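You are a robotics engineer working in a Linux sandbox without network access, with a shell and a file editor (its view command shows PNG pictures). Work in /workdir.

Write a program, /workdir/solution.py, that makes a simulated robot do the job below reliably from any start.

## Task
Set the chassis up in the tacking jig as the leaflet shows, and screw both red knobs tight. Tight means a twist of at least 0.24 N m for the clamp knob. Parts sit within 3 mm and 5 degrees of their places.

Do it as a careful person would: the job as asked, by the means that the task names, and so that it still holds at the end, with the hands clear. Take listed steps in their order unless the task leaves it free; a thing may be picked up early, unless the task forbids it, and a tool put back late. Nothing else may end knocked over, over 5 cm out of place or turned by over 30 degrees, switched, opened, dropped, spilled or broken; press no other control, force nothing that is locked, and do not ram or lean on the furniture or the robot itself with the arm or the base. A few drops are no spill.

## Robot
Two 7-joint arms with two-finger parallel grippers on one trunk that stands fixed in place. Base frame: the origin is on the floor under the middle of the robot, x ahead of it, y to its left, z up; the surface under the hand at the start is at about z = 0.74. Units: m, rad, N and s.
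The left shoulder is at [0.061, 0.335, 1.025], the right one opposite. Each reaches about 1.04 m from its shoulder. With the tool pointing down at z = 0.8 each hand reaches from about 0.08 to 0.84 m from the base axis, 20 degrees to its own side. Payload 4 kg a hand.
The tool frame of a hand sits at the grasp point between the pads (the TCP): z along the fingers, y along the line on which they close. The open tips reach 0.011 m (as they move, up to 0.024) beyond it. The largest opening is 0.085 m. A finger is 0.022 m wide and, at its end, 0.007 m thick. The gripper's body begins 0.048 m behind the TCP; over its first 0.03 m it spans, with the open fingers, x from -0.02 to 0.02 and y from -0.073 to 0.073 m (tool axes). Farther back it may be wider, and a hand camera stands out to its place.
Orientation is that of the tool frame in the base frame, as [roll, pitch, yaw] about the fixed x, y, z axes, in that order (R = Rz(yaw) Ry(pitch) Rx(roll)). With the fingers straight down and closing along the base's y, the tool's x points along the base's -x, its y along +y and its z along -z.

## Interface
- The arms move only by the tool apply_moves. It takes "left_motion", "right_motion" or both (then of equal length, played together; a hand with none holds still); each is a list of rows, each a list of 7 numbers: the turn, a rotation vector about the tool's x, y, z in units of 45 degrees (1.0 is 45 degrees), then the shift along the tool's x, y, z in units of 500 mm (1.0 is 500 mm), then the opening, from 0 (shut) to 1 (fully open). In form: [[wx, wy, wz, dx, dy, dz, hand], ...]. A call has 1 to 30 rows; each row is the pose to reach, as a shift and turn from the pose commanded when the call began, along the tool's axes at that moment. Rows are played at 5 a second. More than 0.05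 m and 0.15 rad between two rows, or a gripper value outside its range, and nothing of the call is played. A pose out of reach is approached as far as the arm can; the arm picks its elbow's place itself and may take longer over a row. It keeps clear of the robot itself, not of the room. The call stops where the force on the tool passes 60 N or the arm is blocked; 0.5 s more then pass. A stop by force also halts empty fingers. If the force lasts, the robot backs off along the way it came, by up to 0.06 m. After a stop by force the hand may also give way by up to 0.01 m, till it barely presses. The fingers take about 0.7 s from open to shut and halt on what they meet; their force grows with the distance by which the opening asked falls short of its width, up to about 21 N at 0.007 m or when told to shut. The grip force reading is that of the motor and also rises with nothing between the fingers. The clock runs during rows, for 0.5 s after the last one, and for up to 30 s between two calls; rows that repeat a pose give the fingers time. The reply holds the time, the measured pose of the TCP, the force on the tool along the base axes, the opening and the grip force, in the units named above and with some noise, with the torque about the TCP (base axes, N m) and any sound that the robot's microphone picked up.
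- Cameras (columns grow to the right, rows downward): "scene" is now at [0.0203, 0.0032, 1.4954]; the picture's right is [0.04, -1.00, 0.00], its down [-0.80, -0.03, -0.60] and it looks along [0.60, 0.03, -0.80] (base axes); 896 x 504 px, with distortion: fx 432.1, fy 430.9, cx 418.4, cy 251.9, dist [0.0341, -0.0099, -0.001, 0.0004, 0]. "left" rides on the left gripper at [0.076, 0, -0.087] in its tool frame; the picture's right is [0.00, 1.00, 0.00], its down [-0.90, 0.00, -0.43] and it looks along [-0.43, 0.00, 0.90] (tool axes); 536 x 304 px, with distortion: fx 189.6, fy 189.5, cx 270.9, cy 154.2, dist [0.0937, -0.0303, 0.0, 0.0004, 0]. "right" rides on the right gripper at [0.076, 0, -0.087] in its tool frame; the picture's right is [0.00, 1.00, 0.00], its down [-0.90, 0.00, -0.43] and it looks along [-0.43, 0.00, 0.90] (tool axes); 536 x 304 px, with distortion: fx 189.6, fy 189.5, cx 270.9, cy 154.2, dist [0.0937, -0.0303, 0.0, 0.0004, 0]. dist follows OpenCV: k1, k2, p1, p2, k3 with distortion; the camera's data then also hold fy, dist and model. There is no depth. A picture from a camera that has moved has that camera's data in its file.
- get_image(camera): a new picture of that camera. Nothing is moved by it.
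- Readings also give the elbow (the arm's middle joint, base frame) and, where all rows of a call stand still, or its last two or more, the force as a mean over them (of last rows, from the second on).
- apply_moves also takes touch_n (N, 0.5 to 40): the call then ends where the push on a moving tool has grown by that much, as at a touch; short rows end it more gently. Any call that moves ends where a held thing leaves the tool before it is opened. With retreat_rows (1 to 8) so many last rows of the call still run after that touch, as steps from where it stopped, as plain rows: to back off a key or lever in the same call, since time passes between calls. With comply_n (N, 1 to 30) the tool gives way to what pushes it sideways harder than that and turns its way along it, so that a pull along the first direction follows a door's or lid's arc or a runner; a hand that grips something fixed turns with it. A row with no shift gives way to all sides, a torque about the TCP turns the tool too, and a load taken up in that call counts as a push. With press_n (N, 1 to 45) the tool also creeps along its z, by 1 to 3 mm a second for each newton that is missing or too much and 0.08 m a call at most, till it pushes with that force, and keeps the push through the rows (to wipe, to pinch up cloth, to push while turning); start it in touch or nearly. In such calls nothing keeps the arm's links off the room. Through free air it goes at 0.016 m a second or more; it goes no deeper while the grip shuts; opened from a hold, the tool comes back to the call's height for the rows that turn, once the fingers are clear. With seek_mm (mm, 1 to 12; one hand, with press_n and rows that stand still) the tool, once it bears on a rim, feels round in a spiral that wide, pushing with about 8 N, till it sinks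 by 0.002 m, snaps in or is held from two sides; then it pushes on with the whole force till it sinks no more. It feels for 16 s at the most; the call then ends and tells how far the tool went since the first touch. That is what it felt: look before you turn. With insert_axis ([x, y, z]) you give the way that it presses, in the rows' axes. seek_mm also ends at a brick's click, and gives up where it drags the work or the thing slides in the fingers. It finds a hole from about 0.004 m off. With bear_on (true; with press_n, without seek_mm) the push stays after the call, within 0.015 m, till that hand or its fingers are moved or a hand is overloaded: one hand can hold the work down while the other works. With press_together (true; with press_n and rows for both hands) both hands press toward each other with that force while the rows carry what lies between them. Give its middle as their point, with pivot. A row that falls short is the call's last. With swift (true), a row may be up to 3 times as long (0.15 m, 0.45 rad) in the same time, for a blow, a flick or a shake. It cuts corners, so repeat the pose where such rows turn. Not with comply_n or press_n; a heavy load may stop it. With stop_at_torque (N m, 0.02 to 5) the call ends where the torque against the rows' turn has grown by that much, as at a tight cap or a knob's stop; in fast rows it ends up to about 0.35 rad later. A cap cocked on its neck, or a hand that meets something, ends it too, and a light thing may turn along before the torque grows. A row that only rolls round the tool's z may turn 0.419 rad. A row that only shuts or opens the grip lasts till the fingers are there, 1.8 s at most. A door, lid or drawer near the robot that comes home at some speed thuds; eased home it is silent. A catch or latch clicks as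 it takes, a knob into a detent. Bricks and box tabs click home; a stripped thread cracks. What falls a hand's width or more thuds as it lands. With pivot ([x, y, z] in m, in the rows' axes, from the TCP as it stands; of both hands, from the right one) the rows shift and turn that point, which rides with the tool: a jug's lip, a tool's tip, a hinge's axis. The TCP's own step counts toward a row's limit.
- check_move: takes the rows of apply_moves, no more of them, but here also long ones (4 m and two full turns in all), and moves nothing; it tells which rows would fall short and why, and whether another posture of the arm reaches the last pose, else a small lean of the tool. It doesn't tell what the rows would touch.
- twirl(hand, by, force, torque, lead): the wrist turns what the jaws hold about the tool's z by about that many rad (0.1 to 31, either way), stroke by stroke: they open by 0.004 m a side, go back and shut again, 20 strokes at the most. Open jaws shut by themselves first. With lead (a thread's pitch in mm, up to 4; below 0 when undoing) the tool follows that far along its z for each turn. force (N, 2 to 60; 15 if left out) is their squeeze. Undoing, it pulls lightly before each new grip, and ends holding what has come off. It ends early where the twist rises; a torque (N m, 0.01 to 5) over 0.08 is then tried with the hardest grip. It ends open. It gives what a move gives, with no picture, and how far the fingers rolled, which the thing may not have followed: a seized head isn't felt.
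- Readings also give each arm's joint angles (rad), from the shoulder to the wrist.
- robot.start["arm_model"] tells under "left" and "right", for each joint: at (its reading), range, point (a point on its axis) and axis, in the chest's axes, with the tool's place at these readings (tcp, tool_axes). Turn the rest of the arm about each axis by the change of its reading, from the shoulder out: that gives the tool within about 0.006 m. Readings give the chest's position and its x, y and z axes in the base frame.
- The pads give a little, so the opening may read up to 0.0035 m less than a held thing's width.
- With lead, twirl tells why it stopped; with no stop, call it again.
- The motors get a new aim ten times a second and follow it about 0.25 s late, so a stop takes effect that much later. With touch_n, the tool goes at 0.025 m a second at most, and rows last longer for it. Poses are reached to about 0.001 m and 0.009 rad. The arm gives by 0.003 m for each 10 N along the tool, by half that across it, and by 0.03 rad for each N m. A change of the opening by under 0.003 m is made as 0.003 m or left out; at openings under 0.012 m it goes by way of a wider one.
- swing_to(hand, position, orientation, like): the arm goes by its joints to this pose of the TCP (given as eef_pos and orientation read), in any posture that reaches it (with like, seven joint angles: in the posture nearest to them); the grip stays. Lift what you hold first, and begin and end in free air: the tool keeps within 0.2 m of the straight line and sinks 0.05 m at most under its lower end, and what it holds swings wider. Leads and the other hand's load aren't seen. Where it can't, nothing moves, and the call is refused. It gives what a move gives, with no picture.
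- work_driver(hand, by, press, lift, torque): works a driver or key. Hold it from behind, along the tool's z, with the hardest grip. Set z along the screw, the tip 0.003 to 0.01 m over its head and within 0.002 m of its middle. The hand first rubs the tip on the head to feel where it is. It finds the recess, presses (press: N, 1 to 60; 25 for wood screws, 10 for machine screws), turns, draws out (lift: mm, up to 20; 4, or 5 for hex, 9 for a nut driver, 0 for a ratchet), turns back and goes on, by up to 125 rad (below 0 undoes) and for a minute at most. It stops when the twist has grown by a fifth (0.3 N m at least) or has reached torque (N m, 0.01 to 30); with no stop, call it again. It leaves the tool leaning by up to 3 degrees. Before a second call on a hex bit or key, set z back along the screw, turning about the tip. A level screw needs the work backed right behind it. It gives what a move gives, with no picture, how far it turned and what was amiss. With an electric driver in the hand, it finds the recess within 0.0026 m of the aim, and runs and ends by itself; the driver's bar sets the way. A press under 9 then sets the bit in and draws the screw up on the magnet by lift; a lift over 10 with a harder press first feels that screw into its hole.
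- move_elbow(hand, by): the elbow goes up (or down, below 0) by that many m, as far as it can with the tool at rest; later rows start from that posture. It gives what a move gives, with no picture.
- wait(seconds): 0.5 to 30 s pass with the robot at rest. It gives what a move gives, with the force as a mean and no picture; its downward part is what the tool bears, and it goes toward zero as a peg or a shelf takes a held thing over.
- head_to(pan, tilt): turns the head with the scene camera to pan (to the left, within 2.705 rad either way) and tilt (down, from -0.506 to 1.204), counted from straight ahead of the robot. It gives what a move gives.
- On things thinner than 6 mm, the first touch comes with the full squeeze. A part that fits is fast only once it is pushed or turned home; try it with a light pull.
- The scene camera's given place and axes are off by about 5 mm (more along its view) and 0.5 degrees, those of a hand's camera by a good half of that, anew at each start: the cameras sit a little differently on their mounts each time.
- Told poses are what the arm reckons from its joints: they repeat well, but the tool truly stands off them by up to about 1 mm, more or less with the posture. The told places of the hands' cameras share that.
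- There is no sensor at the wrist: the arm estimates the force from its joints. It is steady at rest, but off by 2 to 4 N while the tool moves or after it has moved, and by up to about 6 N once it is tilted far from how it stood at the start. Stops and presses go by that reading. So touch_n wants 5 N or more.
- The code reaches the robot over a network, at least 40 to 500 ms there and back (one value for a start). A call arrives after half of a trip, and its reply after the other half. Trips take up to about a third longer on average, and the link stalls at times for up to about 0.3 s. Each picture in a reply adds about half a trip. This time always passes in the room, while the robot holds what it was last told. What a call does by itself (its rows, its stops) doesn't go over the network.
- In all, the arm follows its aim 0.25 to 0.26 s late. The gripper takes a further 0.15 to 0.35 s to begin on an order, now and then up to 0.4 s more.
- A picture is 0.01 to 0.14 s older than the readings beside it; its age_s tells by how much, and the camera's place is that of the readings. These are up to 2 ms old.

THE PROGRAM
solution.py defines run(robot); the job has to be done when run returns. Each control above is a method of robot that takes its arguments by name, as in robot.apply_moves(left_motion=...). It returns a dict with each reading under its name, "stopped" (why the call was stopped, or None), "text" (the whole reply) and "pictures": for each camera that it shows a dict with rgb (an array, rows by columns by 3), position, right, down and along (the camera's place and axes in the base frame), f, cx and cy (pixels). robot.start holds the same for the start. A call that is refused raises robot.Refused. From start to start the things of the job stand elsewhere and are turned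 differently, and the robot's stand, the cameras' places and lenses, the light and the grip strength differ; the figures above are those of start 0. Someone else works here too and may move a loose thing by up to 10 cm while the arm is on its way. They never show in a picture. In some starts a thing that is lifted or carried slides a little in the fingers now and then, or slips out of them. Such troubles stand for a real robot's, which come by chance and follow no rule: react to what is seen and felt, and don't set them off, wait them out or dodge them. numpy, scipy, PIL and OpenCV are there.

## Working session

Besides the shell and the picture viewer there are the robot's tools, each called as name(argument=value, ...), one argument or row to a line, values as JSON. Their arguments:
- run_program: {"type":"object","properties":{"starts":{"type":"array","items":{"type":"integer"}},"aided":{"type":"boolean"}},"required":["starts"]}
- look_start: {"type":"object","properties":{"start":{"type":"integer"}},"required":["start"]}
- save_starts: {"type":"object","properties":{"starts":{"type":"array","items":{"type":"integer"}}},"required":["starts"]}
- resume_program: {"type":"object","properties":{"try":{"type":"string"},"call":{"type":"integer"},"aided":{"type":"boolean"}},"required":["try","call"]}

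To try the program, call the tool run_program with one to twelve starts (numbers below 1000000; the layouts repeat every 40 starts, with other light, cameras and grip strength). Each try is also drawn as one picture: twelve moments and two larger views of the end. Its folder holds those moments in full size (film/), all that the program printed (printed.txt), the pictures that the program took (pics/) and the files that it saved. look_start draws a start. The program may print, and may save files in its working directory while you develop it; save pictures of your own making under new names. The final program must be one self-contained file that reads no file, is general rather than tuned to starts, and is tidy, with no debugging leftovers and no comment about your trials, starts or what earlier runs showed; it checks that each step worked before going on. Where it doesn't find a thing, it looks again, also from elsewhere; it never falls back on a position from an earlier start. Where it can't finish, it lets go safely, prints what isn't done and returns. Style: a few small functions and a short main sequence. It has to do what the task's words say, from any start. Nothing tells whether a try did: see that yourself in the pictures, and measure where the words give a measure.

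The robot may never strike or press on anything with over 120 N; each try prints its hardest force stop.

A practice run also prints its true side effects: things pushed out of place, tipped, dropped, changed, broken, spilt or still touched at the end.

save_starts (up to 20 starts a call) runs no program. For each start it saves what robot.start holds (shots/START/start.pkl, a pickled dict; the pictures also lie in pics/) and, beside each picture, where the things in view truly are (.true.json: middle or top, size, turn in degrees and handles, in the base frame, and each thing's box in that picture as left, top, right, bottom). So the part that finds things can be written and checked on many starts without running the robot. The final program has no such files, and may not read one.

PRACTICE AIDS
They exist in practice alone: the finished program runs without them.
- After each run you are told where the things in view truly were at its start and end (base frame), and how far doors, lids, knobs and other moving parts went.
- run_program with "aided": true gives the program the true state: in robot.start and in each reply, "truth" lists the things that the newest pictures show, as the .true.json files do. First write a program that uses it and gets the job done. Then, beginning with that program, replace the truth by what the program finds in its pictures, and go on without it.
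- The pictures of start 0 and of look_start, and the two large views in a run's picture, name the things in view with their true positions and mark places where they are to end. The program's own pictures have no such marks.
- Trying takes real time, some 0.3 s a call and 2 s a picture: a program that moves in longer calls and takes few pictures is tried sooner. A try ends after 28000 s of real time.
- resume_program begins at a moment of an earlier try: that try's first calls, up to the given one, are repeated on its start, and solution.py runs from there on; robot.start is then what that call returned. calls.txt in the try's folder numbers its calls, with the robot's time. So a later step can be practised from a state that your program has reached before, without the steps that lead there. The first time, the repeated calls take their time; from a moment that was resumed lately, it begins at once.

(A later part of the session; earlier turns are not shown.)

```bash
cd /workdir/dev; cat p7_survey.py
```

```text
# ---------------------------------------------------------------- surveying

IN_RACK = [('wall', flat(-0.02, 0.057, 0.008)), ('wall', flat(-0.02, 0.019, 0.008)), ('divider', flat(-0.02, -0.019, 0.008)),
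           ('divider', flat(-0.02, -0.057, 0.008)), ('spine', flat(0.064, 0, 0.008, np.pi / 2))]
ON_BLOCK = np.array([(0.026, -0.025, 0), (0.078, -0.025, 0)])


def find_jig(cell):
    """Finds the jig in the first pictures, and sets each hand's camera right by it."""
    pictures = cell.robot.start['pictures']
    views = [View(pictures['scene'])] + [View(pictures[arm.side], tool=arm.T) for arm in cell.arms]
    for arm in cell.arms:
        park(cell, arm)
    views.append(View(cell.robot.get_image(camera='scene')['pictures']['scene']))
    rough = search_bench(SHAPES['jig'].marks, views, TABLE + 0.02, range(-120, -59, 2))[1]
    found = []
    for arm in cell.arms:
        views = []
        for heading, ahead, aside in ((95, 15, 0), (50, 20, 20), (-10, 20, 0), (-60, 10, -15), (-115, 20, 0)):
            out = unit((rough[:3, 3] - arm.shoulder) * (1, 1, 0))
            R = tool_axes(arm.sign * heading * DEG, (ahead * np.cross(out, Z) + aside * arm.sign * out) * DEG)
            T = pose(rough[:3, 3] - 0.17 * R[:, 2], R)
            travel(cell, arm, arm.drawn_in(shifted(T, Z * max(0.91 - T[2, 3], 0))))
            views.append(arm.look())
        T, share = calibrate(views, search_bench(SHAPES['jig'].marks, views, TABLE + 0.02, range(-120, -59, 2))[1])
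        log('cal', arm.side, T[:3, 3] * 1000, yaw_of(T) / DEG, share, arm.mount * 1000)  #DBG
        if share < 0.6:
            raise Trouble('the jig was not found')
        found.append(T)
    cell.jig = halfway(*found)
    cell.things.append(Thing('jig', cell.jig))


def sweep(cell):
    """Views of the whole bench from both hands, high enough to clear anything on it, and each time from other places."""
    views, rows = [], ((-0.22, 12), (-0.09, 18), (0.03, 25), (0.14, 38))
    shift = np.array([(0, 0, 0), (0.06, -0.05, 0), (-0.06, -0.02, 0)][cell.sweeps % 3])
    cell.sweeps += 1
    for arm, columns in zip(cell.arms, ((-0.08, -0.32), (0.18, 0.42))):
        arm.opening = WIDE
        for right, order in zip(columns, (1, -1)):
            for ahead, lean in rows[::order]:
                T = pose(apply(cell.jig, shift + (right, ahead, 0.17)), tool_axes(0, -Y * lean * DEG))
                travel(cell, arm, arm.drawn_in(T))
                views.append(arm.look())
    return views


def find_large(cell, kind, views, yaws, allowed, extra=()):
    if cell.every(kind):
        return
    score, T = search_bench(np.vstack([SHAPES[kind].marks, *extra]), views, TABLE, yaws, allowed)
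    if kind in ('rack', 'block', 'channel'):
        T = fit_pose(kind, T, best_views(views, T[:3, 3], 5), (4, 4, 0, 0, 0, 2))[0]
    log('large', kind, round(score, 2), T[:2, 3], round(yaw_of(T) / DEG))  #DBG
    if score - doubt(Thing(kind, T), cell.misses) > {'leaflet': 0.15, 'bin': 0.15, 'channel': 0.42}.get(kind, 0.33):
        cell.things.append(Thing(kind, T))


def is_new(cell, part):
    return all(np.linalg.norm(part.middle - other.middle) > 0.012 for other in cell.loose() + cell.every(part.kind))


def find_plates(cell, rack, views):
    slots = [Thing(kind, rack.T @ T) for kind, T in IN_RACK]
    for kind in PLATES:
        cell.things = [thing for thing in cell.things if thing.askew or thing not in cell.loose(kind)]
        fits = [fit_pose(kind, slot.T, views, (2, 2, 0, 0, 0, 1), (3, 2, 2), [rack] + [other for other in slots if other is not slot])
                for slot in slots if slot.kind == kind]
        log('plate', kind, [round(float(f[1]), 2) for f in fits])  #DBG
        found = [Thing(kind, T) for T, share in sorted(fits, key=lambda f: -f[1]) if share - doubt(Thing(kind, T), cell.misses) > 0.57]
        cell.things += [plate for plate in found if is_new(cell, plate)][:cell.missing(kind)]


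def credible(cell, kind, finds, heights):
    """The distinct, unburied parts among (likeness, pose) finds, as (trust, likeness, part), the most trusted first."""
    rated, kept = [], cell.every(*MATERIAL)
    for score, T in finds:
        part = Thing(kind, T)
        if score > 0.3 and np.mean(part.cloud[:, 2] > height_at(heights, part.cloud) - MM) > 0.4:
            rated.append((score - 2 * doubt(part, cell.misses), score, part))
    for trust, score, part in sorted(rated, key=lambda find: -find[0]):
        if all(np.linalg.norm(part.middle - other.middle) > (0.015 if other.kind == kind else 0.011) for other in kept):
            kept.append(part)
            yield trust, score, part


def find_small(cell, kind, views, spots):
    """Adds the missing parts of a kind from among the spots; looks closely where the views leave doubt."""
    heights, missing = height_map(cell.things), cell.missing(kind)
    found = list(credible(cell, kind, [recognise(kind, spot, views, cell.things, heights, cell.misses) for spot in spots], heights))
    log('small', kind, *[f'{s:.2f} {p.middle} {tilt_of(p.T) / DEG:.0f};' for s, _, p in found[:3]])  #DBG
    trusts = [trust for trust, _, _ in found] + [0] * 3
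    if trusts[missing - 1] < max(0.6, trusts[missing] + 0.12):
        finds = []
        for trust, score, part in found[:missing + 2]:
            if trust < 0.7:
                arm = nearer_arm(cell, part.middle)
                with contextlib.suppress(Trouble):
                    close = close_views(cell, arm, part.middle, facing_axes(arm, part.middle), 0.11)
                    score, part.T = recognise(kind, part.middle[:2], close, cell.things, heights, cell.misses)
            finds.append((score, part.T))
        found = list(credible(cell, kind, finds, heights))
        log('  close', kind, *[f'{s:.2f} {p.middle} {tilt_of(p.T) / DEG:.0f};' for s, _, p in found])  #DBG
    cell.things += [part for _, score, part in found if score > LEAST_LIKENESS[kind]][:missing]
    cell.traces += [part for _, _, part in found[:missing] if part not in cell.things]


def search_around(cell, trace):
    """Searches closely around a trace, each further time a little aside; gives how convincing its find is, and the find."""
    point = trace.middle + 0.07 * (trace.searches > 1) * turn(2.4 * trace.searches * Z)[0]
    heights, kind, arm, views = height_map(cell.things), trace.kind, nearer_arm(cell, point), []
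    point[2], arm.opening, trace.searches = height_at(heights, point).clip(max=TABLE + 0.04), WIDE, trace.searches + 1
    for spin in (-40, 40):
        R = turn(spin * DEG * Z) @ facing_axes(arm, point)
        views += close_views(cell, arm, point - 0.03 * R[:, 0], R, 0.12)
    guesses = [shifted(seat, Z * entry * share) for seat_kind, seat, entry in open_seats(cell) for share in (0, 0.4, 0.8)
               if seat_kind == kind and np.linalg.norm((seat[:3, 3] - point)[:2]) < 0.1]
    score, T = recognise_askew(kind, point, views, cell.things, guesses)
    part = Thing(kind, T)
    part.askew = kind not in MATERIAL or on_uneven_ground(part.cloud, heights)
    log('ASKEW', part.kind, round(score, 2), part.middle * 1000, T[2, :3], part.askew, 'trace', point * 1000, true(part))  #DBG
    views and [keep(view, part.kind, T, 'askew') for view in views[::3]]  #DBG
    edge_on = kind in PLATES and abs(T[2, 1]) < 0.5  # any straight edge looks much like that
    return score - doubt(part, cell.misses) - max(LEAST_LIKENESS[kind], 0.46) - 0.2 * edge_on / trace.searches, part


def follow(cell, traces):
    """Searches where parts were last known or something like them shows, and adds the best finds."""
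    finds = []
    for trace in traces:
        if sum(margin > 0.15 and part.kind == trace.kind for margin, part in finds) < cell.missing(trace.kind):
            with contextlib.suppress(Trouble):
                finds.append(search_around(cell, trace))
    for margin, part in sorted(finds, key=lambda find: -find[0]):
        if margin > 0 and cell.missing(part.kind) and is_new(cell, part):
            cell.things.append(part)


def distinct(traces, distance):
    kept = []
    for trace in traces:
        if all(np.linalg.norm((trace.middle - other.middle)[:2]) > distance for other in kept if other.kind == trace.kind):
            kept.append(trace)
    return kept


def find_again(cell, part):
    """Forgets where a part is, and searches for it close by and back along its way; tells whether it was found."""
    traces = distinct([Thing(part.kind, T) for T in part.trail[:1] + [part.T] + part.trail[1:]], 0.06)
    cell.things, cell.traces = cell.besides(part), traces + cell.traces
    follow(cell, traces)
    return not cell.missing(part.kind)


def trace_flat_plate(cell, kind, views, allowed):
    half = SHAPES[kind].radius / MM
    outline = np.vstack([SHAPES[kind].face, line((-half, 38, 0), (half, 38, 0), Y)])
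    score, T = max((search_bench(outline, views, TABLE + z, range(0, 360, 5), allowed) for z in (0.002, 0.012, 0.022)),
                   key=lambda found: found[0])
    log('flat', kind, round(score, 2), T[:3, 3])  #DBG
    if score > 0.34:
        cell.traces.insert(0, Thing(kind, T @ pose(R=turn(-90 * DEG * X))))


def find_missing(cell, views):
    """Adds what the views show of the things that are not yet known."""
    right, ahead, _ = np.moveaxis(apply(inverse(cell.jig), level(TABLE)), -1, 0)
    bench = (abs(right - 0.03) < 0.62) & (-0.37 < ahead) & (ahead < 0.41)

    def bare(things, margin):
        return bench & (height_at(widened(height_map(things), margin), BENCH) < TABLE + MM)

    blue = cv2.GaussianBlur(colour_maps(views, TABLE + 0.04)['blue'], (0, 0), 12)
    plates = [carried(T, SHAPES[kind].marks[::3]) for kind, T in IN_RACK if not cell.every(kind)]
    find_large(cell, 'leaflet', views, range(-110, -69, 2), bench & (0.12 < ahead) & (ahead < 0.3))
    find_large(cell, 'bin', views, range(-120, -59, 3), bench * ramp(blue, 0.2, 0.8))
    find_large(cell, 'rack', views, range(0, 360, 3), bare(cell.things, 0.03), plates)
    find_large(cell, 'block', views, range(0, 360, 3), bare(cell.things, 0.03))
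    find_large(cell, 'channel', views, range(0, 180, 3), bare(cell.things, 0.03))
    for rack in cell.every('rack'):
        find_plates(cell, rack, best_views(views, rack.middle, 4))
    for kind in filter(cell.missing, PLATES):
        trace_flat_plate(cell, kind, views, bare(cell.every('leaflet', 'bin', *PLATES), 0.002))
    screens = cell.every('leaflet', 'bin')
    maps = [colour_maps(views, TABLE + z, screens) for z in (0.01, 0.028, 0.05)]
    for block in cell.every('block') if cell.missing('washer') else ():
        find_small(cell, 'washer', views, apply(block.T, ON_BLOCK)[:, :2])
    for kind in MATERIAL:
        if cell.missing(kind):
            find_small(cell, kind, views, likely_spots(kind, maps, bare(screens, 0.006), 10 if MATERIAL[kind] == 'steel' else 5))


def survey(cell):
    """Looks over the bench and finds anew everything that is neither in its place nor known to lie askew."""
    views = sweep(cell)
    cell.traces += cell.loose()
    cell.things = [thing for thing in cell.things if thing.placed or thing.askew or thing.kind == 'jig']
    find_missing(cell, views)
    known = cell.loose()
    cell.traces = [trace for trace in distinct(known + cell.traces, 0.02) if trace not in known and cell.missing(trace.kind)]
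    follow(cell, sorted(cell.traces, key=lambda trace: trace.searches)[:3])
    if any(map(cell.missing, GRIPS)):
        find_missing(cell, views + sweep(cell))
```

```bash
cd /workdir/dev; sed -n 1,330p p8_work.py
```

```text
# ---------------------------------------------------------------- handling parts

def seats(right, ahead, height, yaw=0):
    return [flat(s * right * MM, s * ahead * MM, height * MM, (yaw + 90 - 90 * s) * DEG) for s in ((-1, 1) if right else (1,))]


# The leaflet's steps: the part, its seats on the jig, and how far above its seat it first meets the others.
STEPS = [('bar', seats(72, 0, -4, 90), 0.004), ('pin', seats(48, 24, -12), 0.012), ('channel', seats(0, 0, 8), 0.024),
         ('boss', seats(48, 24, 10), 0.022), ('wall', seats(72, 0, 10, 90), 0.038), ('divider', seats(24, 0, 10, 90), 0.038),
         ('spine', seats(0, 0, 10), 0.038), ('post', seats(134, 0, -12), 0.012), ('strap', seats(105, 0, 48), 0.032),
         ('washer', seats(104, 0, 58), 0.022), ('knob', seats(104, 0, 62), 0.018)]
TOUCH, PITCH, TORQUE = 7, 1.25, 0.33


def look_again(cell, part, plan):
    """Finds the part closely from where the hand will come down on it."""
    arm, others = plan.arm, cell.besides(part)
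    arm.opening = max(plan.opening, 0.04)
    views = close_views(cell, arm, part.middle, plan.pick[:3, :3], 0.075 if part.kind in MATERIAL else 0.11)
    if part.askew:
        score, T = refit(part.kind, part.T, views, near(others, part.middle, 0.08))
    elif part.kind in MATERIAL:
        score, T = recognise(part.kind, part.middle[:2], views, others, height_map(others), cell.misses)
    else:
        T, score = fit_pose(part.kind, part.T, views, (3, 3, 0.3, 0, 0, 2), (5, 3, 2, 2), near(others, part.middle, 0.05))
    log('again', part.kind, round(score, 2), (Thing(part.kind, T).middle - part.middle) * 1000, 'tilt', round(tilt_of(T) / DEG), len(views), true(Thing(part.kind, T)))  #DBG
    views and keep(views[-1], part.kind, T, 'again')  #DBG
    if score < LEAST_LIKENESS[part.kind] - 0.1 * part.askew:
        cell.misses.append(Thing(part.kind, part.T))
        raise Trouble(f'the {part.kind} is no longer where it was', part if part.askew else None)
    part.T = T


def rise(arm, by, step=0.01):
    drive(arm, arm.between(arm.aim, shifted(arm.aim, Z * by), step))


def close_on(arm, part, plan):
    """Shuts the fingers; tells whether they hold the part, which is then the arm's load."""
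    arm.grip(0)
    log('gap', arm.gap, arm.force)  #DBG
    if max(plan.width - 2.5 * MM, MM) < arm.gap < plan.width + 2 * MM:
        hold = inverse(arm.T) @ plan.start
        arm.load, arm.hold = part, shifted(hold, Y * ((inverse(plan.pick) @ plan.start)[1, 3] - hold[1, 3]))
    return arm.load is part


def way_out(T):
    """The direction between the pads that comes nearest to straight up."""
    return unit(Z - T[2, 1] * T[:3, 1])


def take(cell, part, plan):
    """Comes down on the part and closes the fingers on it; where it is thin and lies flat, they go on down to the floor."""
    arm, out = plan.arm, way_out(plan.pick)
    thin = part.kind == 'washer' or (part.on_side and part.kind in PLATES)
    shut_tips, open_tips = ((apply(plan.pick, gripper(round(gap / MM))[0].cloud) @ out).min() for gap in (plan.width, plan.opening))
    to_floor = thin * max(shut_tips - (part.cloud @ out).min() + 1.5 * MM, 0)
    arm.opening = plan.opening
    travel(cell, arm, arm.drawn_in(shifted(plan.pick, out * ((part.cloud @ out).max() - open_tips + 0.008))))
    stopped = arm.move(shifted(plan.pick, -out * to_floor), 0.005, touch_n=TOUCH)
    log('down', (arm.T[:3, 3] - plan.pick[:3, 3]) * 1000, stopped)  #DBG
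    if (arm.T - plan.pick)[:3, 3] @ out > 0.002 or not close_on(arm, part, plan):
        cell.misses.append(Thing(part.kind, part.T))
        let_go(arm, plan.opening)
        raise Trouble(f'the fingers did not get hold of the {part.kind}', part)


def let_go(arm, opening):
    arm.load = None
    arm.grip(opening)
    away = way_out(arm.aim) * (0.03 + 0.03 * abs(arm.aim[2, 1]))
    drive(arm, arm.between(arm.aim, shifted(arm.aim, away), 0.01))


def check_hold(arm, view):
    """Measures how the load sits in the fingers, as far as the hand's own camera can tell."""
    kind, axes = arm.load.kind, arm.T[:3, :3]
    if kind == 'channel':
        guesses, spread = [pose(R=turn(droop * DEG * X)) for droop in (0, -1, 1, -2, 2)], (0.7, 0.7, 0.7, 0.7, 0.7, 0.5)
    elif kind in PLATES and abs(arm.hold[2, 1]) > 0.7:
        guesses, spread = [np.eye(4)], (2, 0.7, 1, 2, 3, 1)
    else:
        guesses, spread = [pose(y * MM * Y) for y in (0, -0.7, 0.7)], (0.3, 0.7, 0, 0, 0, 0.5)
    fits = [fit_pose(kind, arm.T @ guess @ arm.hold, [view], spread, (3, 2, 2), axes=axes) for guess in guesses]
    slid = kind not in PLATES and max(share for _, share in fits) < (0.78 if kind == 'channel' else 0.65)
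    for drop in np.arange(4, 25, 2) * MM if slid else ():
        T, share = fit_pose(kind, shifted(arm.T @ arm.hold, -Z * drop), [view], np.maximum(spread, (0, 0, 0.7, 0, 1, 0)), (3, 2, 2), axes=axes)
        fits.append((T, share - 0.15))
    T, share = max(fits, key=lambda found: found[1])
    log('hold', round(share, 2), delta(kind, T, arm.T @ arm.hold, axes), arm.gap, true(Thing(kind, T)))  #DBG
    keep(view, kind, T, 'hold')  #DBG
    if share > 0.4:
        arm.hold = inverse(arm.T) @ T


def line_up(cell, arm, target, entry):
    """Brings the load just over its way in; gives the target as this arm sees it there."""
    placed, aim, views = [thing for thing in cell.things if thing.placed], target, []
    for height in (entry + 0.03, entry + 0.006):
        T = arm.drawn_in(shifted(aim, Z * height) @ inverse(arm.hold))
        drive(arm, arm.between(arm.aim, T, 0.01)) if views else travel(cell, arm, T)
        views.append(arm.look())
        check_hold(arm, views[-1])
        hiding = placed + [Thing(arm.load.kind, arm.T @ arm.hold)]
        moved = fit_pose('jig', cell.jig, views, (2, 2, 0.7, 0.1, 0.1, 0.3), (5, 3, 2, 2), hiding)[0] @ inverse(cell.jig)
        log('jig', (moved @ target - target)[:3, 3] * 1000, yaw_of(moved) / DEG, 'bias', arm.bias * 1000)  #DBG
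        for channel in cell.every('channel') if arm.load.kind in PLATES else ():  # it has some play on the pins
            moved = fit_pose('channel', moved @ channel.T, views, (1, 1, 0.3, 0.1, 0.1, 0.4), (3, 2, 2),
                             [thing for thing in hiding if thing is not channel])[0] @ inverse(channel.T)
            log('channel', (moved @ target - target)[:3, 3] * 1000, yaw_of(moved) / DEG)  #DBG
        aim = moved @ target
    return aim


def lower(arm, target, start, beyond=2.5 * MM, touch=TOUCH):
    """Lowers the load from `start` above the target until it touches; gives how far above the target it then is."""
    T = target @ inverse(arm.hold)
    drive(arm, arm.between(arm.aim, arm.drawn_in(shifted(T, Z * start)), 0.005))
    stopped = arm.move(shifted(T, -Z * beyond), 0.003, touch_n=touch)
    log('lower', (arm.T @ arm.hold - target)[:3, 3] * 1000, turn_of(arm.T[:3, :3] @ T[:3, :3].T) / DEG, arm.force, bool(stopped))  #DBG
    return arm.T[2, 3] - T[2, 3]


def feel_in(arm, target):
    arm.play([arm.aim] * 3, press_n=10, seek_mm=3, insert_axis=(-arm.aim[2, :3]).tolist())
    log('seek', (arm.T @ arm.hold - target)[:3, 3] * 1000, arm.force, arm.reply['stopped'])  #DBG
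    return (arm.T @ arm.hold - target)[2, 3]


def lay_bar(arm, target):
    """Dips one end of a bar into its pocket, draws it against the pocket's end, and lets the other end down."""
    lead = target[:3, 0] * np.copysign(1, inverse(arm.hold)[0, 3])
    dipped = shifted(turned(target, 3 * DEG * np.cross(Z, lead), target[:3, 3] + 0.055 * lead), -0.004 * lead)
    if lower(arm, dipped, 0.007) > 1.7 * MM:
        feel_in(arm, dipped)
    stopped = arm.move(shifted(arm.aim, 0.012 * lead), 0.002, touch_n=10)
    off = (arm.T @ arm.hold - target)[:3, 3] @ lead
    log('draw', off * 1000, arm.force, bool(stopped))  #DBG
    target = shifted(target, lead * np.clip(off - 0.3 * MM, -0.003, 0.003))
    lower(arm, target, 0.002)
    return feel_in(arm, target)


def stand_aside(cell, arm, target):
    """Stands the load on a bare place of the table, tilted as it is at the target."""
    stops = np.array([resting(arm.load.kind, turn(yaw * DEG * Z) @ target[:3, :3], spot)
                      for spot in free_spots(cell, arm.load) for yaw in range(0, 360, 45)])
    tools, heights = stops @ inverse(arm.hold), widened(height_map(cell.besides(arm.load)), 0.008)
    for stop in stops[np.argsort(strain(arm, tools, 45 * DEG, 0.03) + 20 * ~above(heights, tools, bulk(arm), -3 * MM))[:3]]:
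        with contextlib.suppress(Trouble):
            if arm.load:
                travel(cell, arm, arm.drawn_in(shifted(stop, Z * 0.025) @ inverse(arm.hold)))
                lower(arm, stop, 0.025, 0.012, 14)
                arm.load.T = stop
            return


def meeting_pose(arm):
    """Where a plate is shown: in mid-air, with its face toward this arm and its top edge toward the other."""
    return pose((0.45, 0, 0.89), turn(arm.sign * 40 * DEG * X))


@contextlib.contextmanager
def showing(cell, arm, T):
    """Keeps the arm at the tool pose T while the other one comes to its load."""
    travel(cell, arm, T)
    arm.load.T, arm.parked = arm.T @ arm.hold, True
    try:
        yield cell.other(arm)
    finally:
        arm.parked = False


def inspect_plate(cell, arm):
    """Measures how a plate has slid in the fingers with the other hand's camera, since their own sees it edge-on."""
    plate, face_on = arm.load, meeting_pose(cell.other(arm))
    tools = face_on @ symmetries(plate.kind) @ inverse(arm.hold)
    with showing(cell, arm, tools[strain(arm, tools, 45 * DEG, 0).argmin()]) as other:
        other.opening = WIDE
        views = close_views(cell, other, plate.middle, tool_axes(0, arm.sign * 40 * DEG * X), 0.1)
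    guesses = [shifted(turned(plate.T, tilt * DEG * plate.T[:3, 1], arm.T[:3, 3]), plate.T[:3, :3] @ (x, 0, z) * MM)
               for tilt in range(-15, 16, 5) for x in range(-8, 9, 4) for z in range(-12, 9, 4)]
    fits = [fit_pose(plate.kind, T, views, (3, 1, 3, 0.3, 4, 0.3), (4, 3, 2, 2), axes=plate.T[:3, :3]) for T in guesses]
    T, share = max(fits, key=lambda found: found[1])
    log('INSPECT', round(share, 2), delta(plate.kind, T, plate.T, plate.T[:3, :3]), true(Thing(plate.kind, T)))  #DBG
    views and [keep(view, plate.kind, T, 'inspect') for view in views]  #DBG
    if share > 0.45:
        arm.hold = inverse(arm.T) @ T
        arm.hold[1, 3] = 0


def insert(cell, arm, target, entry):
    """Brings the load to its seat and lowers it home, feeling for the way in where it sticks."""
    kind = arm.load.kind
    home = -4 * MM if kind == 'knob' else 2.5 * MM if kind == 'bar' else 4.5 * MM
    for attempt in range(4 if kind in PLATES else 2):
        if kind in PLATES and (attempt or arm.load.askew):
            inspect_plate(cell, arm)
        aim = line_up(cell, arm, target, entry)
        short = lay_bar(arm, aim) if kind == 'bar' else lower(arm, aim, entry + 0.003)
        for _ in range(2):
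            if short > min(home, 2.5 * MM):
                short = feel_in(arm, aim)
        if short < home:
            return
        rise(arm, entry + 0.01 - short, 0.005)
    raise Trouble(f'the {kind} did not go into its seat')


def set_down(cell, arm, target):
    travel(cell, arm, arm.drawn_in(shifted(target, Z * 0.025) @ inverse(arm.hold)))
    lower(arm, target, 0.012)


def come_to_rest(kind, T):
    """Where a part ends that is let go at T, just over the table."""
    tilt = min(np.array(RESTS[kind]) * DEG, key=lambda rest: abs(rest - tilt_of(T)))
    return resting(kind, turn(yaw_of(T) * Z) @ turn(tilt * X), Thing(kind, T).middle[:2])


def screw_tight(arm, seat):
    """Turns the knob in the fingers down its stud until the twist has risen to the torque."""
    home = shifted(arm.T, Z * (seat - arm.T @ arm.hold)[2, 3])
    arm.load, arm.opening = None, 0.044
    for _ in range(14):
        stopped = arm.call('twirl', hand=arm.side, by=6, lead=PITCH, torque=TORQUE)
        log('twirl', (arm.T - home)[:3, 3] * 1000, arm.joints[6], arm.gap, stopped, said(arm))  #DBG
        arm.play(arm.between(arm.aim, home) + [home])  # the hand drifts from stroke to stroke
        if stopped and 'torque asked' in stopped:
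            return
    raise Trouble('the knob does not get tight')


def press_on(cell, point, headings, draw=0 * Z):
    """Presses shut fingers on the top of what stands at the point, and may draw it along; gives how much too high it is."""
    heights = height_map(cell.things)
    crowded, rest = widened(heights, 0.005), gripper(0)[1].cloud
    tip = np.stack(np.meshgrid(np.arange(-10, 11) * MM, np.arange(-6, 7) * MM, tip_length(0)), -1).reshape(-1, 3)
    for arm in sorted(cell.arms, key=lambda arm: arm.parked):
        outward = np.cross(unit((point - arm.shoulder) * (1, 1, 0)), Z)
        leans = [lean * DEG * turn(way * DEG * Z) @ outward for lean in range(0, 50 if draw.any() else 40, 5)
                 for way in (range(0, 360, 45) if draw.any() else [0])]
        options = [pose(point, tool_axes(heading, lean)) @ pose(-tip_length(0) * Z) for lean in leans for heading in headings]
        options = np.array([shifted(T, Z * (height_at(heights, apply(T, tip)) - apply(T, tip)[:, 2]).max()) for T in options])
        free = above(crowded, options, rest, 0.008) & above(crowded, pose(draw) @ options, rest, 0.008)
        costs = np.where(free, strain(arm, options, 30 * DEG, 0.02) + 500 * options[:, 2, 3] * draw.any(), np.inf)
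        if costs.min() < np.inf:
            T, arm.opening = options[costs.argmin()], 0
            travel(cell, arm, shifted(T, Z * 0.02))
            arm.move(shifted(T, -Z * 0.008), 0.003, touch_n=10)
            excess = arm.T[2, 3] - T[2, 3]
            if draw.any():
                arm.move(shifted(arm.aim, draw), 0.003, press_n=8)
            rise(arm, T[2, 3] + 0.02 - arm.aim[2, 3])
            return excess
    raise Trouble('a part is out of reach')


def press_home(cell, part):
    """Presses both ends of a bar or plate home and feels whether they are; if not, it counts as loose again."""
    arm_length = 0.035 if part.kind in ('wall', 'divider') else 0.046
    ends = apply(part.T, [(s * arm_length, 0, SHAPES[part.kind].height) for s in (1, -1)])
    for _ in range(2):
        excess = np.array([press_on(cell, end, yaw_of(part.T) + np.array([90, -90]) * DEG) for end in ends])
        log('PRESS', part.kind, excess * 1000, true(part))  #DBG
        if abs(excess).max() < (2 if part.kind == 'bar' else 2.7) * MM:
            return
    part.placed, part.askew = False, True
    part.T = shifted(turned(part.T, np.arctan2(excess[1] - excess[0], 2 * arm_length) * part.T[:3, 1], ends.mean(0)), Z * excess.mean())
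    log('UNSEATED', part.kind)  #DBG
    if excess.min() < -3 * MM:
        raise Trouble(f'the {part.kind} is not in its seat', part)


def check_seat(cell, arm, part):
    """Looks whether a part that has been let go is in its seat; if not, it counts as loose again."""
    kind, seat = part.kind, part.T
    others = [thing for thing in cell.besides(part) if thing.placed or thing.kind == 'jig']
    arm.opening = max(arm.opening, 0.04)
    for axes in (arm.aim[:3, :3], turn(50 * DEG * arm.sign * Z) @ facing_axes(arm, part.middle)):
        views = close_views(cell, arm, part.middle, axes, 0.09)
        firm, share = fit_pose(kind, seat, views, (0.7, 0.7, 0.5, 0.5, 0.5, 0.5), (3, 2, 2), others)
        free, better = fit_pose(kind, seat, views, (3, 3, 3, 4, 4, 4), (6, 4, 3, 2, 2), others)
        log('SEAT', kind, round(share, 2), delta(kind, firm, seat), '|', round(better, 2), delta(kind, free, seat), true(part))  #DBG
        views and keep(views[-1], kind, free, 'seat')  #DBG
        if share > max(0.5, better - 0.2) and np.linalg.norm((firm - seat)[:3, 3]) < 3 * MM:
            return
    part.T, part.placed, part.askew = free, False, True
    log('UNSEATED', kind)  #DBG
    if better < 0.5:
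        raise Trouble(f'the {kind} is not in its seat', part)


@contextlib.contextmanager
def carrying(cell, plan):
    """Lifts the load and lets go of it afterwards; after a trouble it first puts it down on the table."""
    arm, taken = plan.arm, plan.start
    try:
        rise(arm, 0.02, 0.005)
        yield arm.load
    except Trouble:
        if arm.load:
            stand_aside(cell, arm, taken)
        raise
    finally:
        let_go(arm, plan.opening)


def pass_in_front(cell, arm, target):
    """Takes the load round the chassis instead of over it, if the target is on its other side."""
    here, there = (apply(inverse(cell.jig), T[:3, 3]) for T in (arm.aim, target))
    if here[0] * np.sign(there[0]) < 0.08:
        travel(cell, arm, shifted(target, apply(cell.jig, (there[0], -0.12, 0.09)) - target[:3, 3]) @ inverse(arm.hold))


def deliver(cell, plan, target, entry):
    """Takes the load to a target on the table or, with an entry height, to its seat in the jig."""
    arm, aim = plan.arm, plan.place @ inverse(plan.pick) @ plan.start
    with carrying(cell, plan) as part:
        if not entry:
            set_down(cell, arm, aim)
            part.T, part.askew = come_to_rest(part.kind, target), part.kind in PLATES
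            return
        if part.kind in ('channel', 'post', 'strap', 'washer', 'knob'):
            pass_in_front(cell, arm, aim)
        insert(cell, arm, aim, entry - release_height(part.kind, entry))
        if part.kind == 'knob':
```

```bash
cd /workdir/dev; sed -n 331,580p p8_work.py; cat p9_debug.py build.sh
```

```text
            screw_tight(arm, target)
        part.T, part.placed, part.askew = target, True, False
    press_home(cell, part) if part.kind in ('bar',) + PLATES else check_seat(cell, arm, part)


def pick_up(cell, part, plan, target=None, entry=None, other_hand=None):
    """Takes the part as a close look shows it; gives the plan for that, or None if it lies less handily than thought."""
    look_again(cell, part, plan)
    planned, plan = plan.cost, plan_transfer([plan.arm], part, cell.besides(part), target, entry, other_hand)
    if cost_of(plan) < planned + 1.5:
        log('PLAN', part.kind, plan.arm.side, round(plan.cost, 2), 'lean', np.arcsin([plan.pick[2, 0], (plan.pick if target is None else plan.place)[2, 0]]) / DEG, 'head', round(yaw_of(plan.pick) / DEG), (inverse(plan.start) @ plan.pick @ pose(Z * tip_length(plan.width)))[:3, 3] * 1000, 'swing', round(np.linalg.norm(turn_of(plan.start[:3, :3].T @ part.T[:3, :3])) / DEG), 'from', part.middle, 'to', target is not None and target[:3, 3], 'seat' if entry else 'stop', plan.arm.reply['time'])  #DBG
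        take(cell, part, plan)
        return plan


def transfer(cell, part, plan, target, entry=None):
    plan = pick_up(cell, part, plan, target, entry)
    if plan:
        deliver(cell, plan, target, entry)


def hand_over(cell, plate, plan, goal, entry):
    """Pinches a plate that lies flat by its edges, and passes it to the other hand, which takes it to the goal."""
    giver, plan = plan.arm, pick_up(cell, plate, plan, meeting_pose(plan.arm))
    if not plan:
        return
    with carrying(cell, plan), showing(cell, giver, plan.place) as taker:
        check_hold(giver, giver.look())
        plate.T, plate.askew = giver.T @ giver.hold, True
        in_the_way = apply(giver.T, np.vstack([shape.cloud for shape in gripper(round(plan.opening / MM))]))
        onward = plan_transfer([taker], plate, cell.besides(plate), goal, entry, in_the_way)
        onward = onward and pick_up(cell, plate, onward, goal, entry, in_the_way)
        if not onward:
            raise Trouble(f'the {plate.kind} could not be handed over')
    deliver(cell, onward, goal, entry)


def pull_rack(cell):
    """Draws the rack a little closer, by one of its middle plates, if the spine plate stands far beyond reach."""
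    if cell.rack_pulled or not cell.every('rack') or not cell.loose('spine'):
        return
    rack, spine = cell.every('rack')[0], cell.loose('spine')[0]
    arm, T = nearer_arm(cell, spine.middle), pose(spine.middle + 0.03 * Z, tool_axes(0))
    beyond = (arm.drawn_in(T) - T)[:3, 3]
    by = unit(beyond) * min(np.linalg.norm(beyond) - 0.005, 0.038)
    handle = min(cell.loose(*PLATES), key=lambda plate: np.linalg.norm(plate.middle - rack.middle))
    plan = np.linalg.norm(beyond) > 0.02 and plan_transfer([arm], handle, cell.besides(handle))
    plan = plan and pick_up(cell, handle, plan)
    if plan:
        cell.rack_pulled, before = True, arm.T
        arm.move(shifted(arm.aim, by), 0.004, touch_n=20)
        log('pull', by * 1000, (arm.T - before)[:3, 3] * 1000, arm.force)  #DBG
        for thing in [rack] + cell.loose(*PLATES):
            thing.T = shifted(thing.T, (arm.T - before)[:3, 3] * (1, 1, 0))
        let_go(arm, plan.opening)


# ---------------------------------------------------------------- choosing the next move

def free_spots(cell, part):
    """Bare places on the table that both arms reach, the handiest first."""
    bare = height_at(height_map(cell.things), BENCH) < TABLE + MM
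    room = cv2.distanceTransform(bare.astype(np.uint8), cv2.DIST_L2, 5) * CELL - SHAPES[part.kind].radius
    cost = np.linalg.norm(BENCH - (0.46, 0), axis=2) + 4 * np.maximum(0.055 - room, 0) + (BENCH[..., 0] < cell.jig[0, 3] - 0.29) + (room < 0.015)
    for _ in range(3):
        spot = BENCH[np.unravel_index(cost.argmin(), cost.shape)]
        cost[np.linalg.norm(BENCH - spot, axis=2) < 0.08] = np.inf
        yield spot


def stopover_tilts(part):
    """The tilts at which a part may be put down on its way, each with the height from which it is then let fall flat."""
    if part.kind in PLATES:
        return [(90 * DEG, 0.002)] if part.on_side else [((145 if part.on_head else 35) * DEG, 0.002)]
    if part.on_side:
        return [(44 * DEG, 0.002)]
    overturned = part.T[2, 2] < 0.5 and (part.kind == 'knob' or part.T[2, 2] > -0.5)
    return [(0, 0), (90 * DEG, 0)] if part.kind in ROUND and overturned else [(0, 0)]


def onward_cost(cell, part, others, goal, entry):
    """What it takes to bring a part from a stopover to the goal, by way of another one if it does not stand upright."""
    if part.kind in PLATES:
        return 0
    if tilt_of(part.T) > 45 * DEG:
        return 1 + cost_of(plan_transfer(cell.arms, part, others, resting(part.kind, np.eye(3), part.middle[:2])))
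    return cost_of(plan_transfer(cell.arms, part, others, goal, entry))


def find_stopover(cell, part, goal=None, entry=None):
    """A plan that brings the part to a free place from which it can go on to the goal: (cost from there, plan, place)."""
    kind, others = part.kind, cell.besides(part)
    if not plan_transfer(cell.arms, part, others):
        return None
    for spot in free_spots(cell, part):
        options = []
        for tilt, drop in stopover_tilts(part):
            for yaw in headings(kind, tilt, 45):
                stop = resting(kind, turn(yaw * Z) @ turn(tilt * X), spot, TABLE + drop)
                first = plan_transfer(cell.arms, part, others, stop)
                onward = first and onward_cost(cell, Thing(kind, come_to_rest(kind, stop)), others, goal, entry)
                if first and onward < cost_of(None):
                    options.append((first.cost + onward, (onward, first, stop)))
        if options:
            return min(options, key=lambda option: option[0])[1]


def draw_free(cell, part):
    """Draws a part that the fingers can't get round a little way toward open ground, and finds it there."""
    ground, cloud = height_map(cell.besides(part)), part.cloud
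    room = cv2.distanceTransform((ground < cloud[:, 2].min() + 3 * MM).astype(np.uint8), cv2.DIST_L2, 5).clip(max=40)

    def merit(way):
        climb = max((height_at(ground, cloud + way * share) - cloud[:, 2]).max() for share in (0.3, 0.6, 1))
        return height_at(room, cloud + way).mean() - 10 * max(climb / MM - 2, 0) - 100 * way[0]

    way = max((length * turn(yaw * DEG * Z)[0] for yaw in range(0, 360, 15) for length in (0.02, 0.04)), key=merit)
    log('DRAW', part.kind, part.middle * 1000, way * 1000, merit(way))  #DBG
    cell.misses.append(Thing(part.kind, part.T))
    press_on(cell, part.middle, np.arange(0, 360, 30) * DEG, way)
    part.T = shifted(part.T, way)
    raise Trouble(f'the {part.kind} had too little room around it', part)


def put_aside(cell, parts):
    """Moves the first of these parts that a hand can get at to a free place; failing that, it draws the last one free."""
    for part in parts:
        stopover = find_stopover(cell, part)
        if stopover:
            return transfer(cell, part, *stopover[1:])
    draw_free(cell, parts[-1])


def riders(cell, base):
    """The loose parts that lie on this thing."""
    covered = widened(height_map([base]), 0.005)
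    return [part for part in cell.loose() if height_at(covered, part.middle) > TABLE + MM and
            part.cloud[:, 2].min() > base.cloud[:, 2].min()]


def crowding(cell, part):
    """The loose parts that leave the hand too little room to take this one, the nearest first."""
    others = cell.besides(part)
    close = [other for other in near(cell.loose(*MOVABLE), part.middle, 0.12) if other is not part]
    close.sort(key=lambda other: np.linalg.norm(other.middle - part.middle))
    limit = cost_of(plan_transfer(cell.arms, part, others)) - 2
    for groups in ([[other] for other in close], [close]):
        for group in groups:
            if limit > 0 and cost_of(plan_transfer(cell.arms, part, [thing for thing in others if thing not in group])) < limit:
                return group
    return []


def hemmed_in(cell):
    """The loose parts that will be hard to get at once the parts before them are in the jig."""
    fixed, built = [thing for thing in cell.things if thing not in cell.loose()], []
    for kind, goal, _ in open_seats(cell):
        for part in near(cell.loose(kind), cell.jig[:3, 3], 0.22) if kind in MOVABLE else ():
            if cost_of(plan_transfer(cell.arms, part, fixed + built)) > cost_of(plan_transfer(cell.arms, part, fixed)) + 1.5:
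                yield part
        built.append(Thing(kind, goal))


def advance(cell, kind, goal, entry):
    """Does the next thing that brings a part of this kind to the goal."""
    if not cell.loose(kind):
        raise Trouble(f'no {kind} was found')
    part = min(cell.loose(kind), key=lambda part: np.linalg.norm(part.middle - goal[:3, 3]) - part.askew)
    in_the_way = [other for other in riders(cell, cell.things[0]) + riders(cell, part) if other is not part]
    if in_the_way:
        return put_aside(cell, in_the_way)
    if times_missed(part, cell.misses) == 2 and (part.askew or kind in MATERIAL):
        return draw_free(cell, part)
    if kind in PLATES and part.on_side:
        plan = min((plan_transfer([arm], part, cell.besides(part), meeting_pose(arm)) for arm in cell.arms), key=cost_of)
        return hand_over(cell, part, plan, goal, entry) if cost_of(plan) < 7 else put_aside(cell, [part])
    plan = plan_transfer(cell.arms, part, cell.besides(part), goal, entry)
    unhandy = cost_of(plan) + 5 * part.askew if kind not in PLATES else 0 if plan or not part.askew else 99
    stopover = unhandy > 2 and find_stopover(cell, part, goal, entry)
    if stopover and stopover[0] < unhandy - 1:
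        plan, goal, entry = *stopover[1:], None
    in_the_way = crowding(cell, part) if cost_of(plan) > 3 else []
    if in_the_way or not plan:
        return put_aside(cell, in_the_way + [part])
    transfer(cell, part, plan, goal, entry)


def open_seats(cell):
    """The seats that are still empty, in the leaflet's order."""
    jig = np.eye(4) if cell.jig is None else cell.jig
    return [(kind, jig @ seat, entry) for kind, places, entry in STEPS
            for seat in places[sum(thing.placed for thing in cell.every(kind)):]]


def assemble(cell):
    for _ in range(6):
        part = next(hemmed_in(cell), None)
        if part is None:
            break
        put_aside(cell, riders(cell, part) + [part] + crowding(cell, part))
    for kind, goal, entry in open_seats(cell):
        if kind == 'wall':
            pull_rack(cell)
        left = len(open_seats(cell))
        for _ in range(8):
            advance(cell, kind, goal, entry)
            if len(open_seats(cell)) < left:
                break
        else:
            raise Trouble(f'the {kind} did not get to its seat')


def work(cell):
    """Assembles the parts; after a trouble it looks over the bench again, for as long as that gets it further."""
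    to_do, lost = [], None
    while not to_do or (to_do[-1] and to_do.count(to_do[-1]) < 12):
        try:
            if cell.jig is None:
                find_jig(cell)
            if not (lost and find_again(cell, lost)) or to_do.count(to_do[-1]) % 3 == 0:
                survey(cell)
            assemble(cell)
        except Trouble as trouble:
            print(f'Looking again: {trouble}')
            lost = trouble.part
            log('TROUBLE', trouble, cell.arms[0].reply['time'], cell.arms[1].reply['time'])  #DBG
        except Exception:  #DBG
            log('CRASH', traceback.format_exc()); print('CRASH'); break  #DBG
        to_do.append(len(open_seats(cell)))


def run(robot):
    cell = Cell(robot)
    start_log(cell)  #DBG
    for arm in cell.arms:
        with contextlib.suppress(Trouble):
            arm.swing_home()
    work(cell)
    for arm in cell.arms:
        with contextlib.suppress(Trouble):
            park(cell, arm)
    left = [kind for kind, _, _ in open_seats(cell)]
    print(f'Not in place: {", ".join(left)}' if left else 'The chassis is set up and both knobs are tight.')
    end_log(cell)  #DBG


import pickle, time, os, traceback  #DBG
np.set_printoptions(precision=2, suppress=True, linewidth=200)  #DBG
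KEPT, LOOKS, STATE = [], [], {'truth': None, 'calls': 0}  #DBG
def log(*a):  #DBG
    with open('log.txt', 'a') as f: print(f'[{len(LOOKS)}]', *[round(float(x), 4) if isinstance(x, (float, np.floating)) else x for x in a], file=f)  #DBG
def keep(view, kind, T, tag): KEPT.append((getattr(view, 'index', -1), kind, T.copy(), tag))  #DBG
def delta(kind, T, T0, axes=np.eye(3)): return f'{(Thing(kind, T).middle - Thing(kind, T0).middle) @ axes * 1000}{(turn_of(T[:3, :3] @ T0[:3, :3].T) @ axes / DEG).round(1)}'  #DBG
def said(arm): return ' / '.join(l for l in arm.reply['text'].split('\n') if l and not l.startswith(('left_', 'right_', 'time', 'chest', 'head')))[:400]  #DBG
def true(part):  #DBG
    c = [t for t in STATE['truth'] or [] if part.kind in t['name'] and (part.kind != 'pin' or 'locating' in t['name'])]  #DBG
    if not c: return ''  #DBG
    t = min(c, key=lambda t: np.linalg.norm(t['centre'] - part.middle))  #DBG
    return f"TRUE {((t['centre'] - part.middle) * 1000).round(1)} t{t.get('tilt')}"  #DBG
def start_log(cell):  #DBG
    STATE['t0'] = time.time(); plain = Arm.look; shot = cell.robot.get_image  #DBG
    def get_image(**k):  #DBG
        r = shot(**k); t = r.get('truth'); STATE['truth'] = t['things'] if isinstance(t, dict) else t; return r  #DBG
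    cell.robot.get_image = get_image  #DBG
    def look(arm):  #DBG
        v = plain(arm); v.index = len(LOOKS)  #DBG
        LOOKS.append(dict(rgb=v.rgb.astype(np.uint8), told=v.told, focal=v.focal, centre=v.centre, dist=v.dist, mount=arm.mount, tool=v.tool, gap=v.gap, side=arm.side, hold=arm.hold, load=arm.load and arm.load.kind, truth=STATE['truth'], things=[(t.kind, t.T, t.placed) for t in cell.things], reply={k: x for k, x in arm.reply.items() if k.startswith(arm.side) or k == 'time'}))  #DBG
        return v  #DBG
    Arm.look = look  #DBG
def end_log(cell):  #DBG
    pickle.dump((LOOKS, KEPT, cell.jig), open('looks.pkl', 'wb')); log('END', round(time.time() - STATE['t0']), 'cpu', round(time.process_time()))  #DBG
    print('placed', sum(t.placed for t in cell.things), 'jig', cell.jig is not None and cell.jig[:2, 3] * 1000)  #DBG
#!/bin/sh
# build.sh: debug build; build.sh final: strips the #DBG lines
cd /workdir/dev
if [ "$1" = final ]; then cat p[0-8]_*.py | grep -v '#DBG' > ../solution.py; else cat p[0-9]_*.py > ../solution.py; fi
python -c "import ast;ast.parse(open('../solution.py').read())" && wc -l ../solution.py
```

```bash
cd /workdir/dev; cp -r . /tmp/devcopy 2>/dev/null; mkdir -p bak032 && cp p[0-9]_*.py bak032/; grep -n "pin\|TROUBLE" ../runs/032_start45/log.txt | cut -c1-260 | head -50; cat py.sh ed.py lg.sh ev.sh lk.py
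```

```text
12:[26] plate spine [0.66]
20:[28] small pin 0.52 [ 0.92 -0.18  0.76] 0; 0.49 [ 0.63 -0.16  0.75] 90; 0.36 [0.47 0.38 0.76] 9;
21:[36]   close pin 0.61 [ 0.92 -0.18  0.76] 0; 0.42 [ 0.63 -0.16  0.75] 90; 0.33 [0.36 0.26 0.75] 91;
60:[50] again pin 0.53 [-1.53  3.98 -0.13] tilt 90 2 
61:[50] PLAN pin right 3.0 lean [-30.  60.] head 120 [-0.  -0.  12.5] swing 0 from [ 0.63 -0.15  0.75] to [0.41 0.06 0.74] stop 441.8
65:[52] again pin 0.42 [-1.88 -1.47 -0.  ] tilt 0 2 
66:[52] PLAN pin right 0.17 lean [-0.  0.] head 45 [-0.  -0.  13.5] swing 0 from [0.41 0.06 0.76] to [0.6  0.1  0.75] seat 481.1
74:[56] SEAT pin 0.55 [-1.41 -0.63  0.42][0.1 0.3 0. ] | 0.71 [-2.02 -0.75  4.99][-7.6  4.9 -0. ] 
75:[58] again pin 0.7 [ 0.1  -0.68 -0.17] tilt 0 2 
76:[58] PLAN pin right 2.23 lean [37.5 37.5] head 45 [-2.83 -2.83  8.5 ] swing 0 from [ 0.92 -0.18  0.76] to [0.41 0.06 0.74] stop 517.2
80:[60] again pin 0.65 [ 1.45  0.09 -0.36] tilt 0 2 
81:[60] PLAN pin right 0.18 lean [-0.  0.] head 45 [-0.   0.  13.5] swing 0 from [0.41 0.06 0.76] to [0.64 0.   0.75] seat 549.2
89:[64] SEAT pin 0.93 [-0.64  0.08 -0.59][-0.3  0.2 -0. ] | 0.95 [-0.74 -0.05 -1.21][-0.4  0.8 -0. ] 
111:[70] TROUBLE the channel did not go into its seat 238.6 698.5
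120:[86] plate spine [0.67]
148:[94] TROUBLE the channel did not go into its seat 737.0 927.8
157:[110] plate spine [0.71]
168:[116] TROUBLE the channel slipped out of the fingers 963.2 1063.9
176:[136] plate spine [0.67]
212:[150] TROUBLE the channel did not go into its seat 1247.5 1390.7
220:[166] plate spine [0.6]
249:[174] TROUBLE the channel did not go into its seat 1428.3 1623.9
258:[190] plate spine [0.67]
286:[200] TROUBLE the channel did not go into its seat 1659.8 1860.9
294:[216] plate spine [0.65]
324:[224] TROUBLE the channel did not go into its seat 1897.2 2085.5
333:[240] plate spine [0.72]
362:[248] TROUBLE the channel did not go into its seat 2124.1 2322.0
370:[264] plate spine [0.73]
398:[274] TROUBLE the channel did not go into its seat 2357.1 2545.3
407:[290] plate spine [0.66]
435:[298] TROUBLE the channel did not go into its seat 2583.2 2777.3
445:[314] plate spine [0.7]
473:[322] TROUBLE the channel did not go into its seat 2815.5 3008.9
482:[338] plate spine [0.69]
493:[344] TROUBLE the channel slipped out of the fingers 3044.4 3142.5
#!/bin/sh
PYTHONPATH=/workdir/dev:$PYTHONPATH python "$@"
def sub(f,a,b):
    import glob
    f=glob.glob(f'/workdir/dev/{f}_*.py')[0]; s=open(f).read(); assert s.count(a)==1,(f,a,s.count(a)); open(f,'w').write(s.replace(a,b))
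#!/bin/sh
# lg.sh run pattern [before] [after]
grep -v -e ' jig ' -e ' large ' -e ' plate ' /workdir/runs/$1/log.txt | sed -e 's/  */ /g' -e 's/\[ /[/g' -e 's/-0\. /0 /g' -e 's/-0\.\]/0]/g' -e 's/\b0\. /0 /g' -e 's/\b0\.\]/0]/g' -e 's/stopped in row . (.* hand): it sank and bears.*/SANK/' | grep -E -B${3:-0} -A${4:-0} "$2" | cut -c1-${W:-260}
#!/bin/sh
# ev.sh run [from] [to]: the recovery events
grep -E 'DROP|ASKEW|TROUBLE|DRAW|PLAN|again|UNSEATED|INSPECT|END|CRASH' /workdir/runs/$1/log.txt | awk -F'[][]' -v a=${2:-0} -v b=${3:-99999} '$2>=a && $2<=b' | sed -e 's/  */ /g' -e 's/\[ /[/g' -e 's/ \]/]/g' -e 's/-0\. /0 /g' -e 's/-0\.\]/0]/g' -e 's/\b0\. /0 /g' -e 's/\b0\.\]/0]/g' -e 's/ trace / tr /' -e 's/slipped out of the fingers.*/slipped/' | cut -c1-${W:-170}
from h import *
def looks(run):
    L,K,jig=pickle.load(open(glob.glob(f'/workdir/runs/{run}/looks.pkl')[0],'rb'))
    V=[]
    for l in L:
        t=l['told']; v=View(dict(right=t[:3,0],down=t[:3,1],along=t[:3,2],position=t[:3,3],f=l['focal'][0],fy=l['focal'][1],cx=l['centre'][0],cy=l['centre'][1],dist=l['dist'],rgb=l['rgb']),l['mount'],l['tool'],l['gap']); v.info=l; V.append(v)
    return V,K,jig
def things_of(v):
    o=[]
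    for k,T,p in v.info['things']:
        t=Thing(k,T); t.placed=p; o.append(t)
    return o
def crop(v,P,size=420,margin=14,dots=True):
    u=v.project(P); c=(u.min(0)+u.max(0))/2; h=max((u.max(0)-u.min(0)).max()/2+margin,20); s=size/(2*h)
    M=np.array([[s,0,size/2-s*c[0]],[0,s,size/2-s*c[1]]]); im=cv2.warpAffine(v.rgb.astype(np.uint8),M,(size,size),flags=cv2.INTER_CUBIC)
    if dots:
        for p in u@M[:,:2].T+M[:,2]: cv2.circle(im,(int(p[0]*16),int(p[1]*16)),14,(255,0,255),-1,cv2.LINE_AA,4)
    return im
def grid(ims,n,path):
    h=max(i.shape[0] for i in ims); w=max(i.shape[1] for i in ims); rows=(len(ims)+n-1)//n
    o=np.zeros((rows*h,n*w,3),np.uint8)
    for k,i in enumerate(ims): o[k//n*h:k//n*h+i.shape[0],k%n*w:k%n*w+i.shape[1]]=i
    cv2.imwrite(path,o[...,::-1])
def label(im,t):
    im=np.ascontiguousarray(im); cv2.putText(im,t,(4,16),0,0.5,(0,0,0),3); cv2.putText(im,t,(4,16),0,0.5,(255,255,0),1); return im
def cell_at(run,i):
    V,K,jig=looks(run); s=int(run.split('start')[1])
    cell=Cell(FakeRobot(0,s%40) if False else FakeRobot(s%40)); cell.jig=jig; cell.things=things_of(V[i-1]); return cell,V
if __name__=='__main__':
    # lk.py run kept|raw idx...   (indices as in the log, 1-based)
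    V,K,jig=looks(sys.argv[1]); ids=[int(a) for a in sys.argv[3:]]; ims=[]
    if sys.argv[2]=='raw':
        ims=[label(cv2.resize(V[i-1].rgb.astype(np.uint8),None,fx=1.4,fy=1.4,interpolation=cv2.INTER_CUBIC),str(i)) for i in ids]; grid(ims,2,'/workdir/v/a.png')
    else:
        for i,kind,T,tag in K:
            if i+1 in ids: ims.append(label(crop(V[i],apply(T,visible_edges(kind,T,V[i])[:,:3]),380),f'{i+1} {kind} {tag}'))
        grid(ims,4,'/workdir/v/a.png')
```

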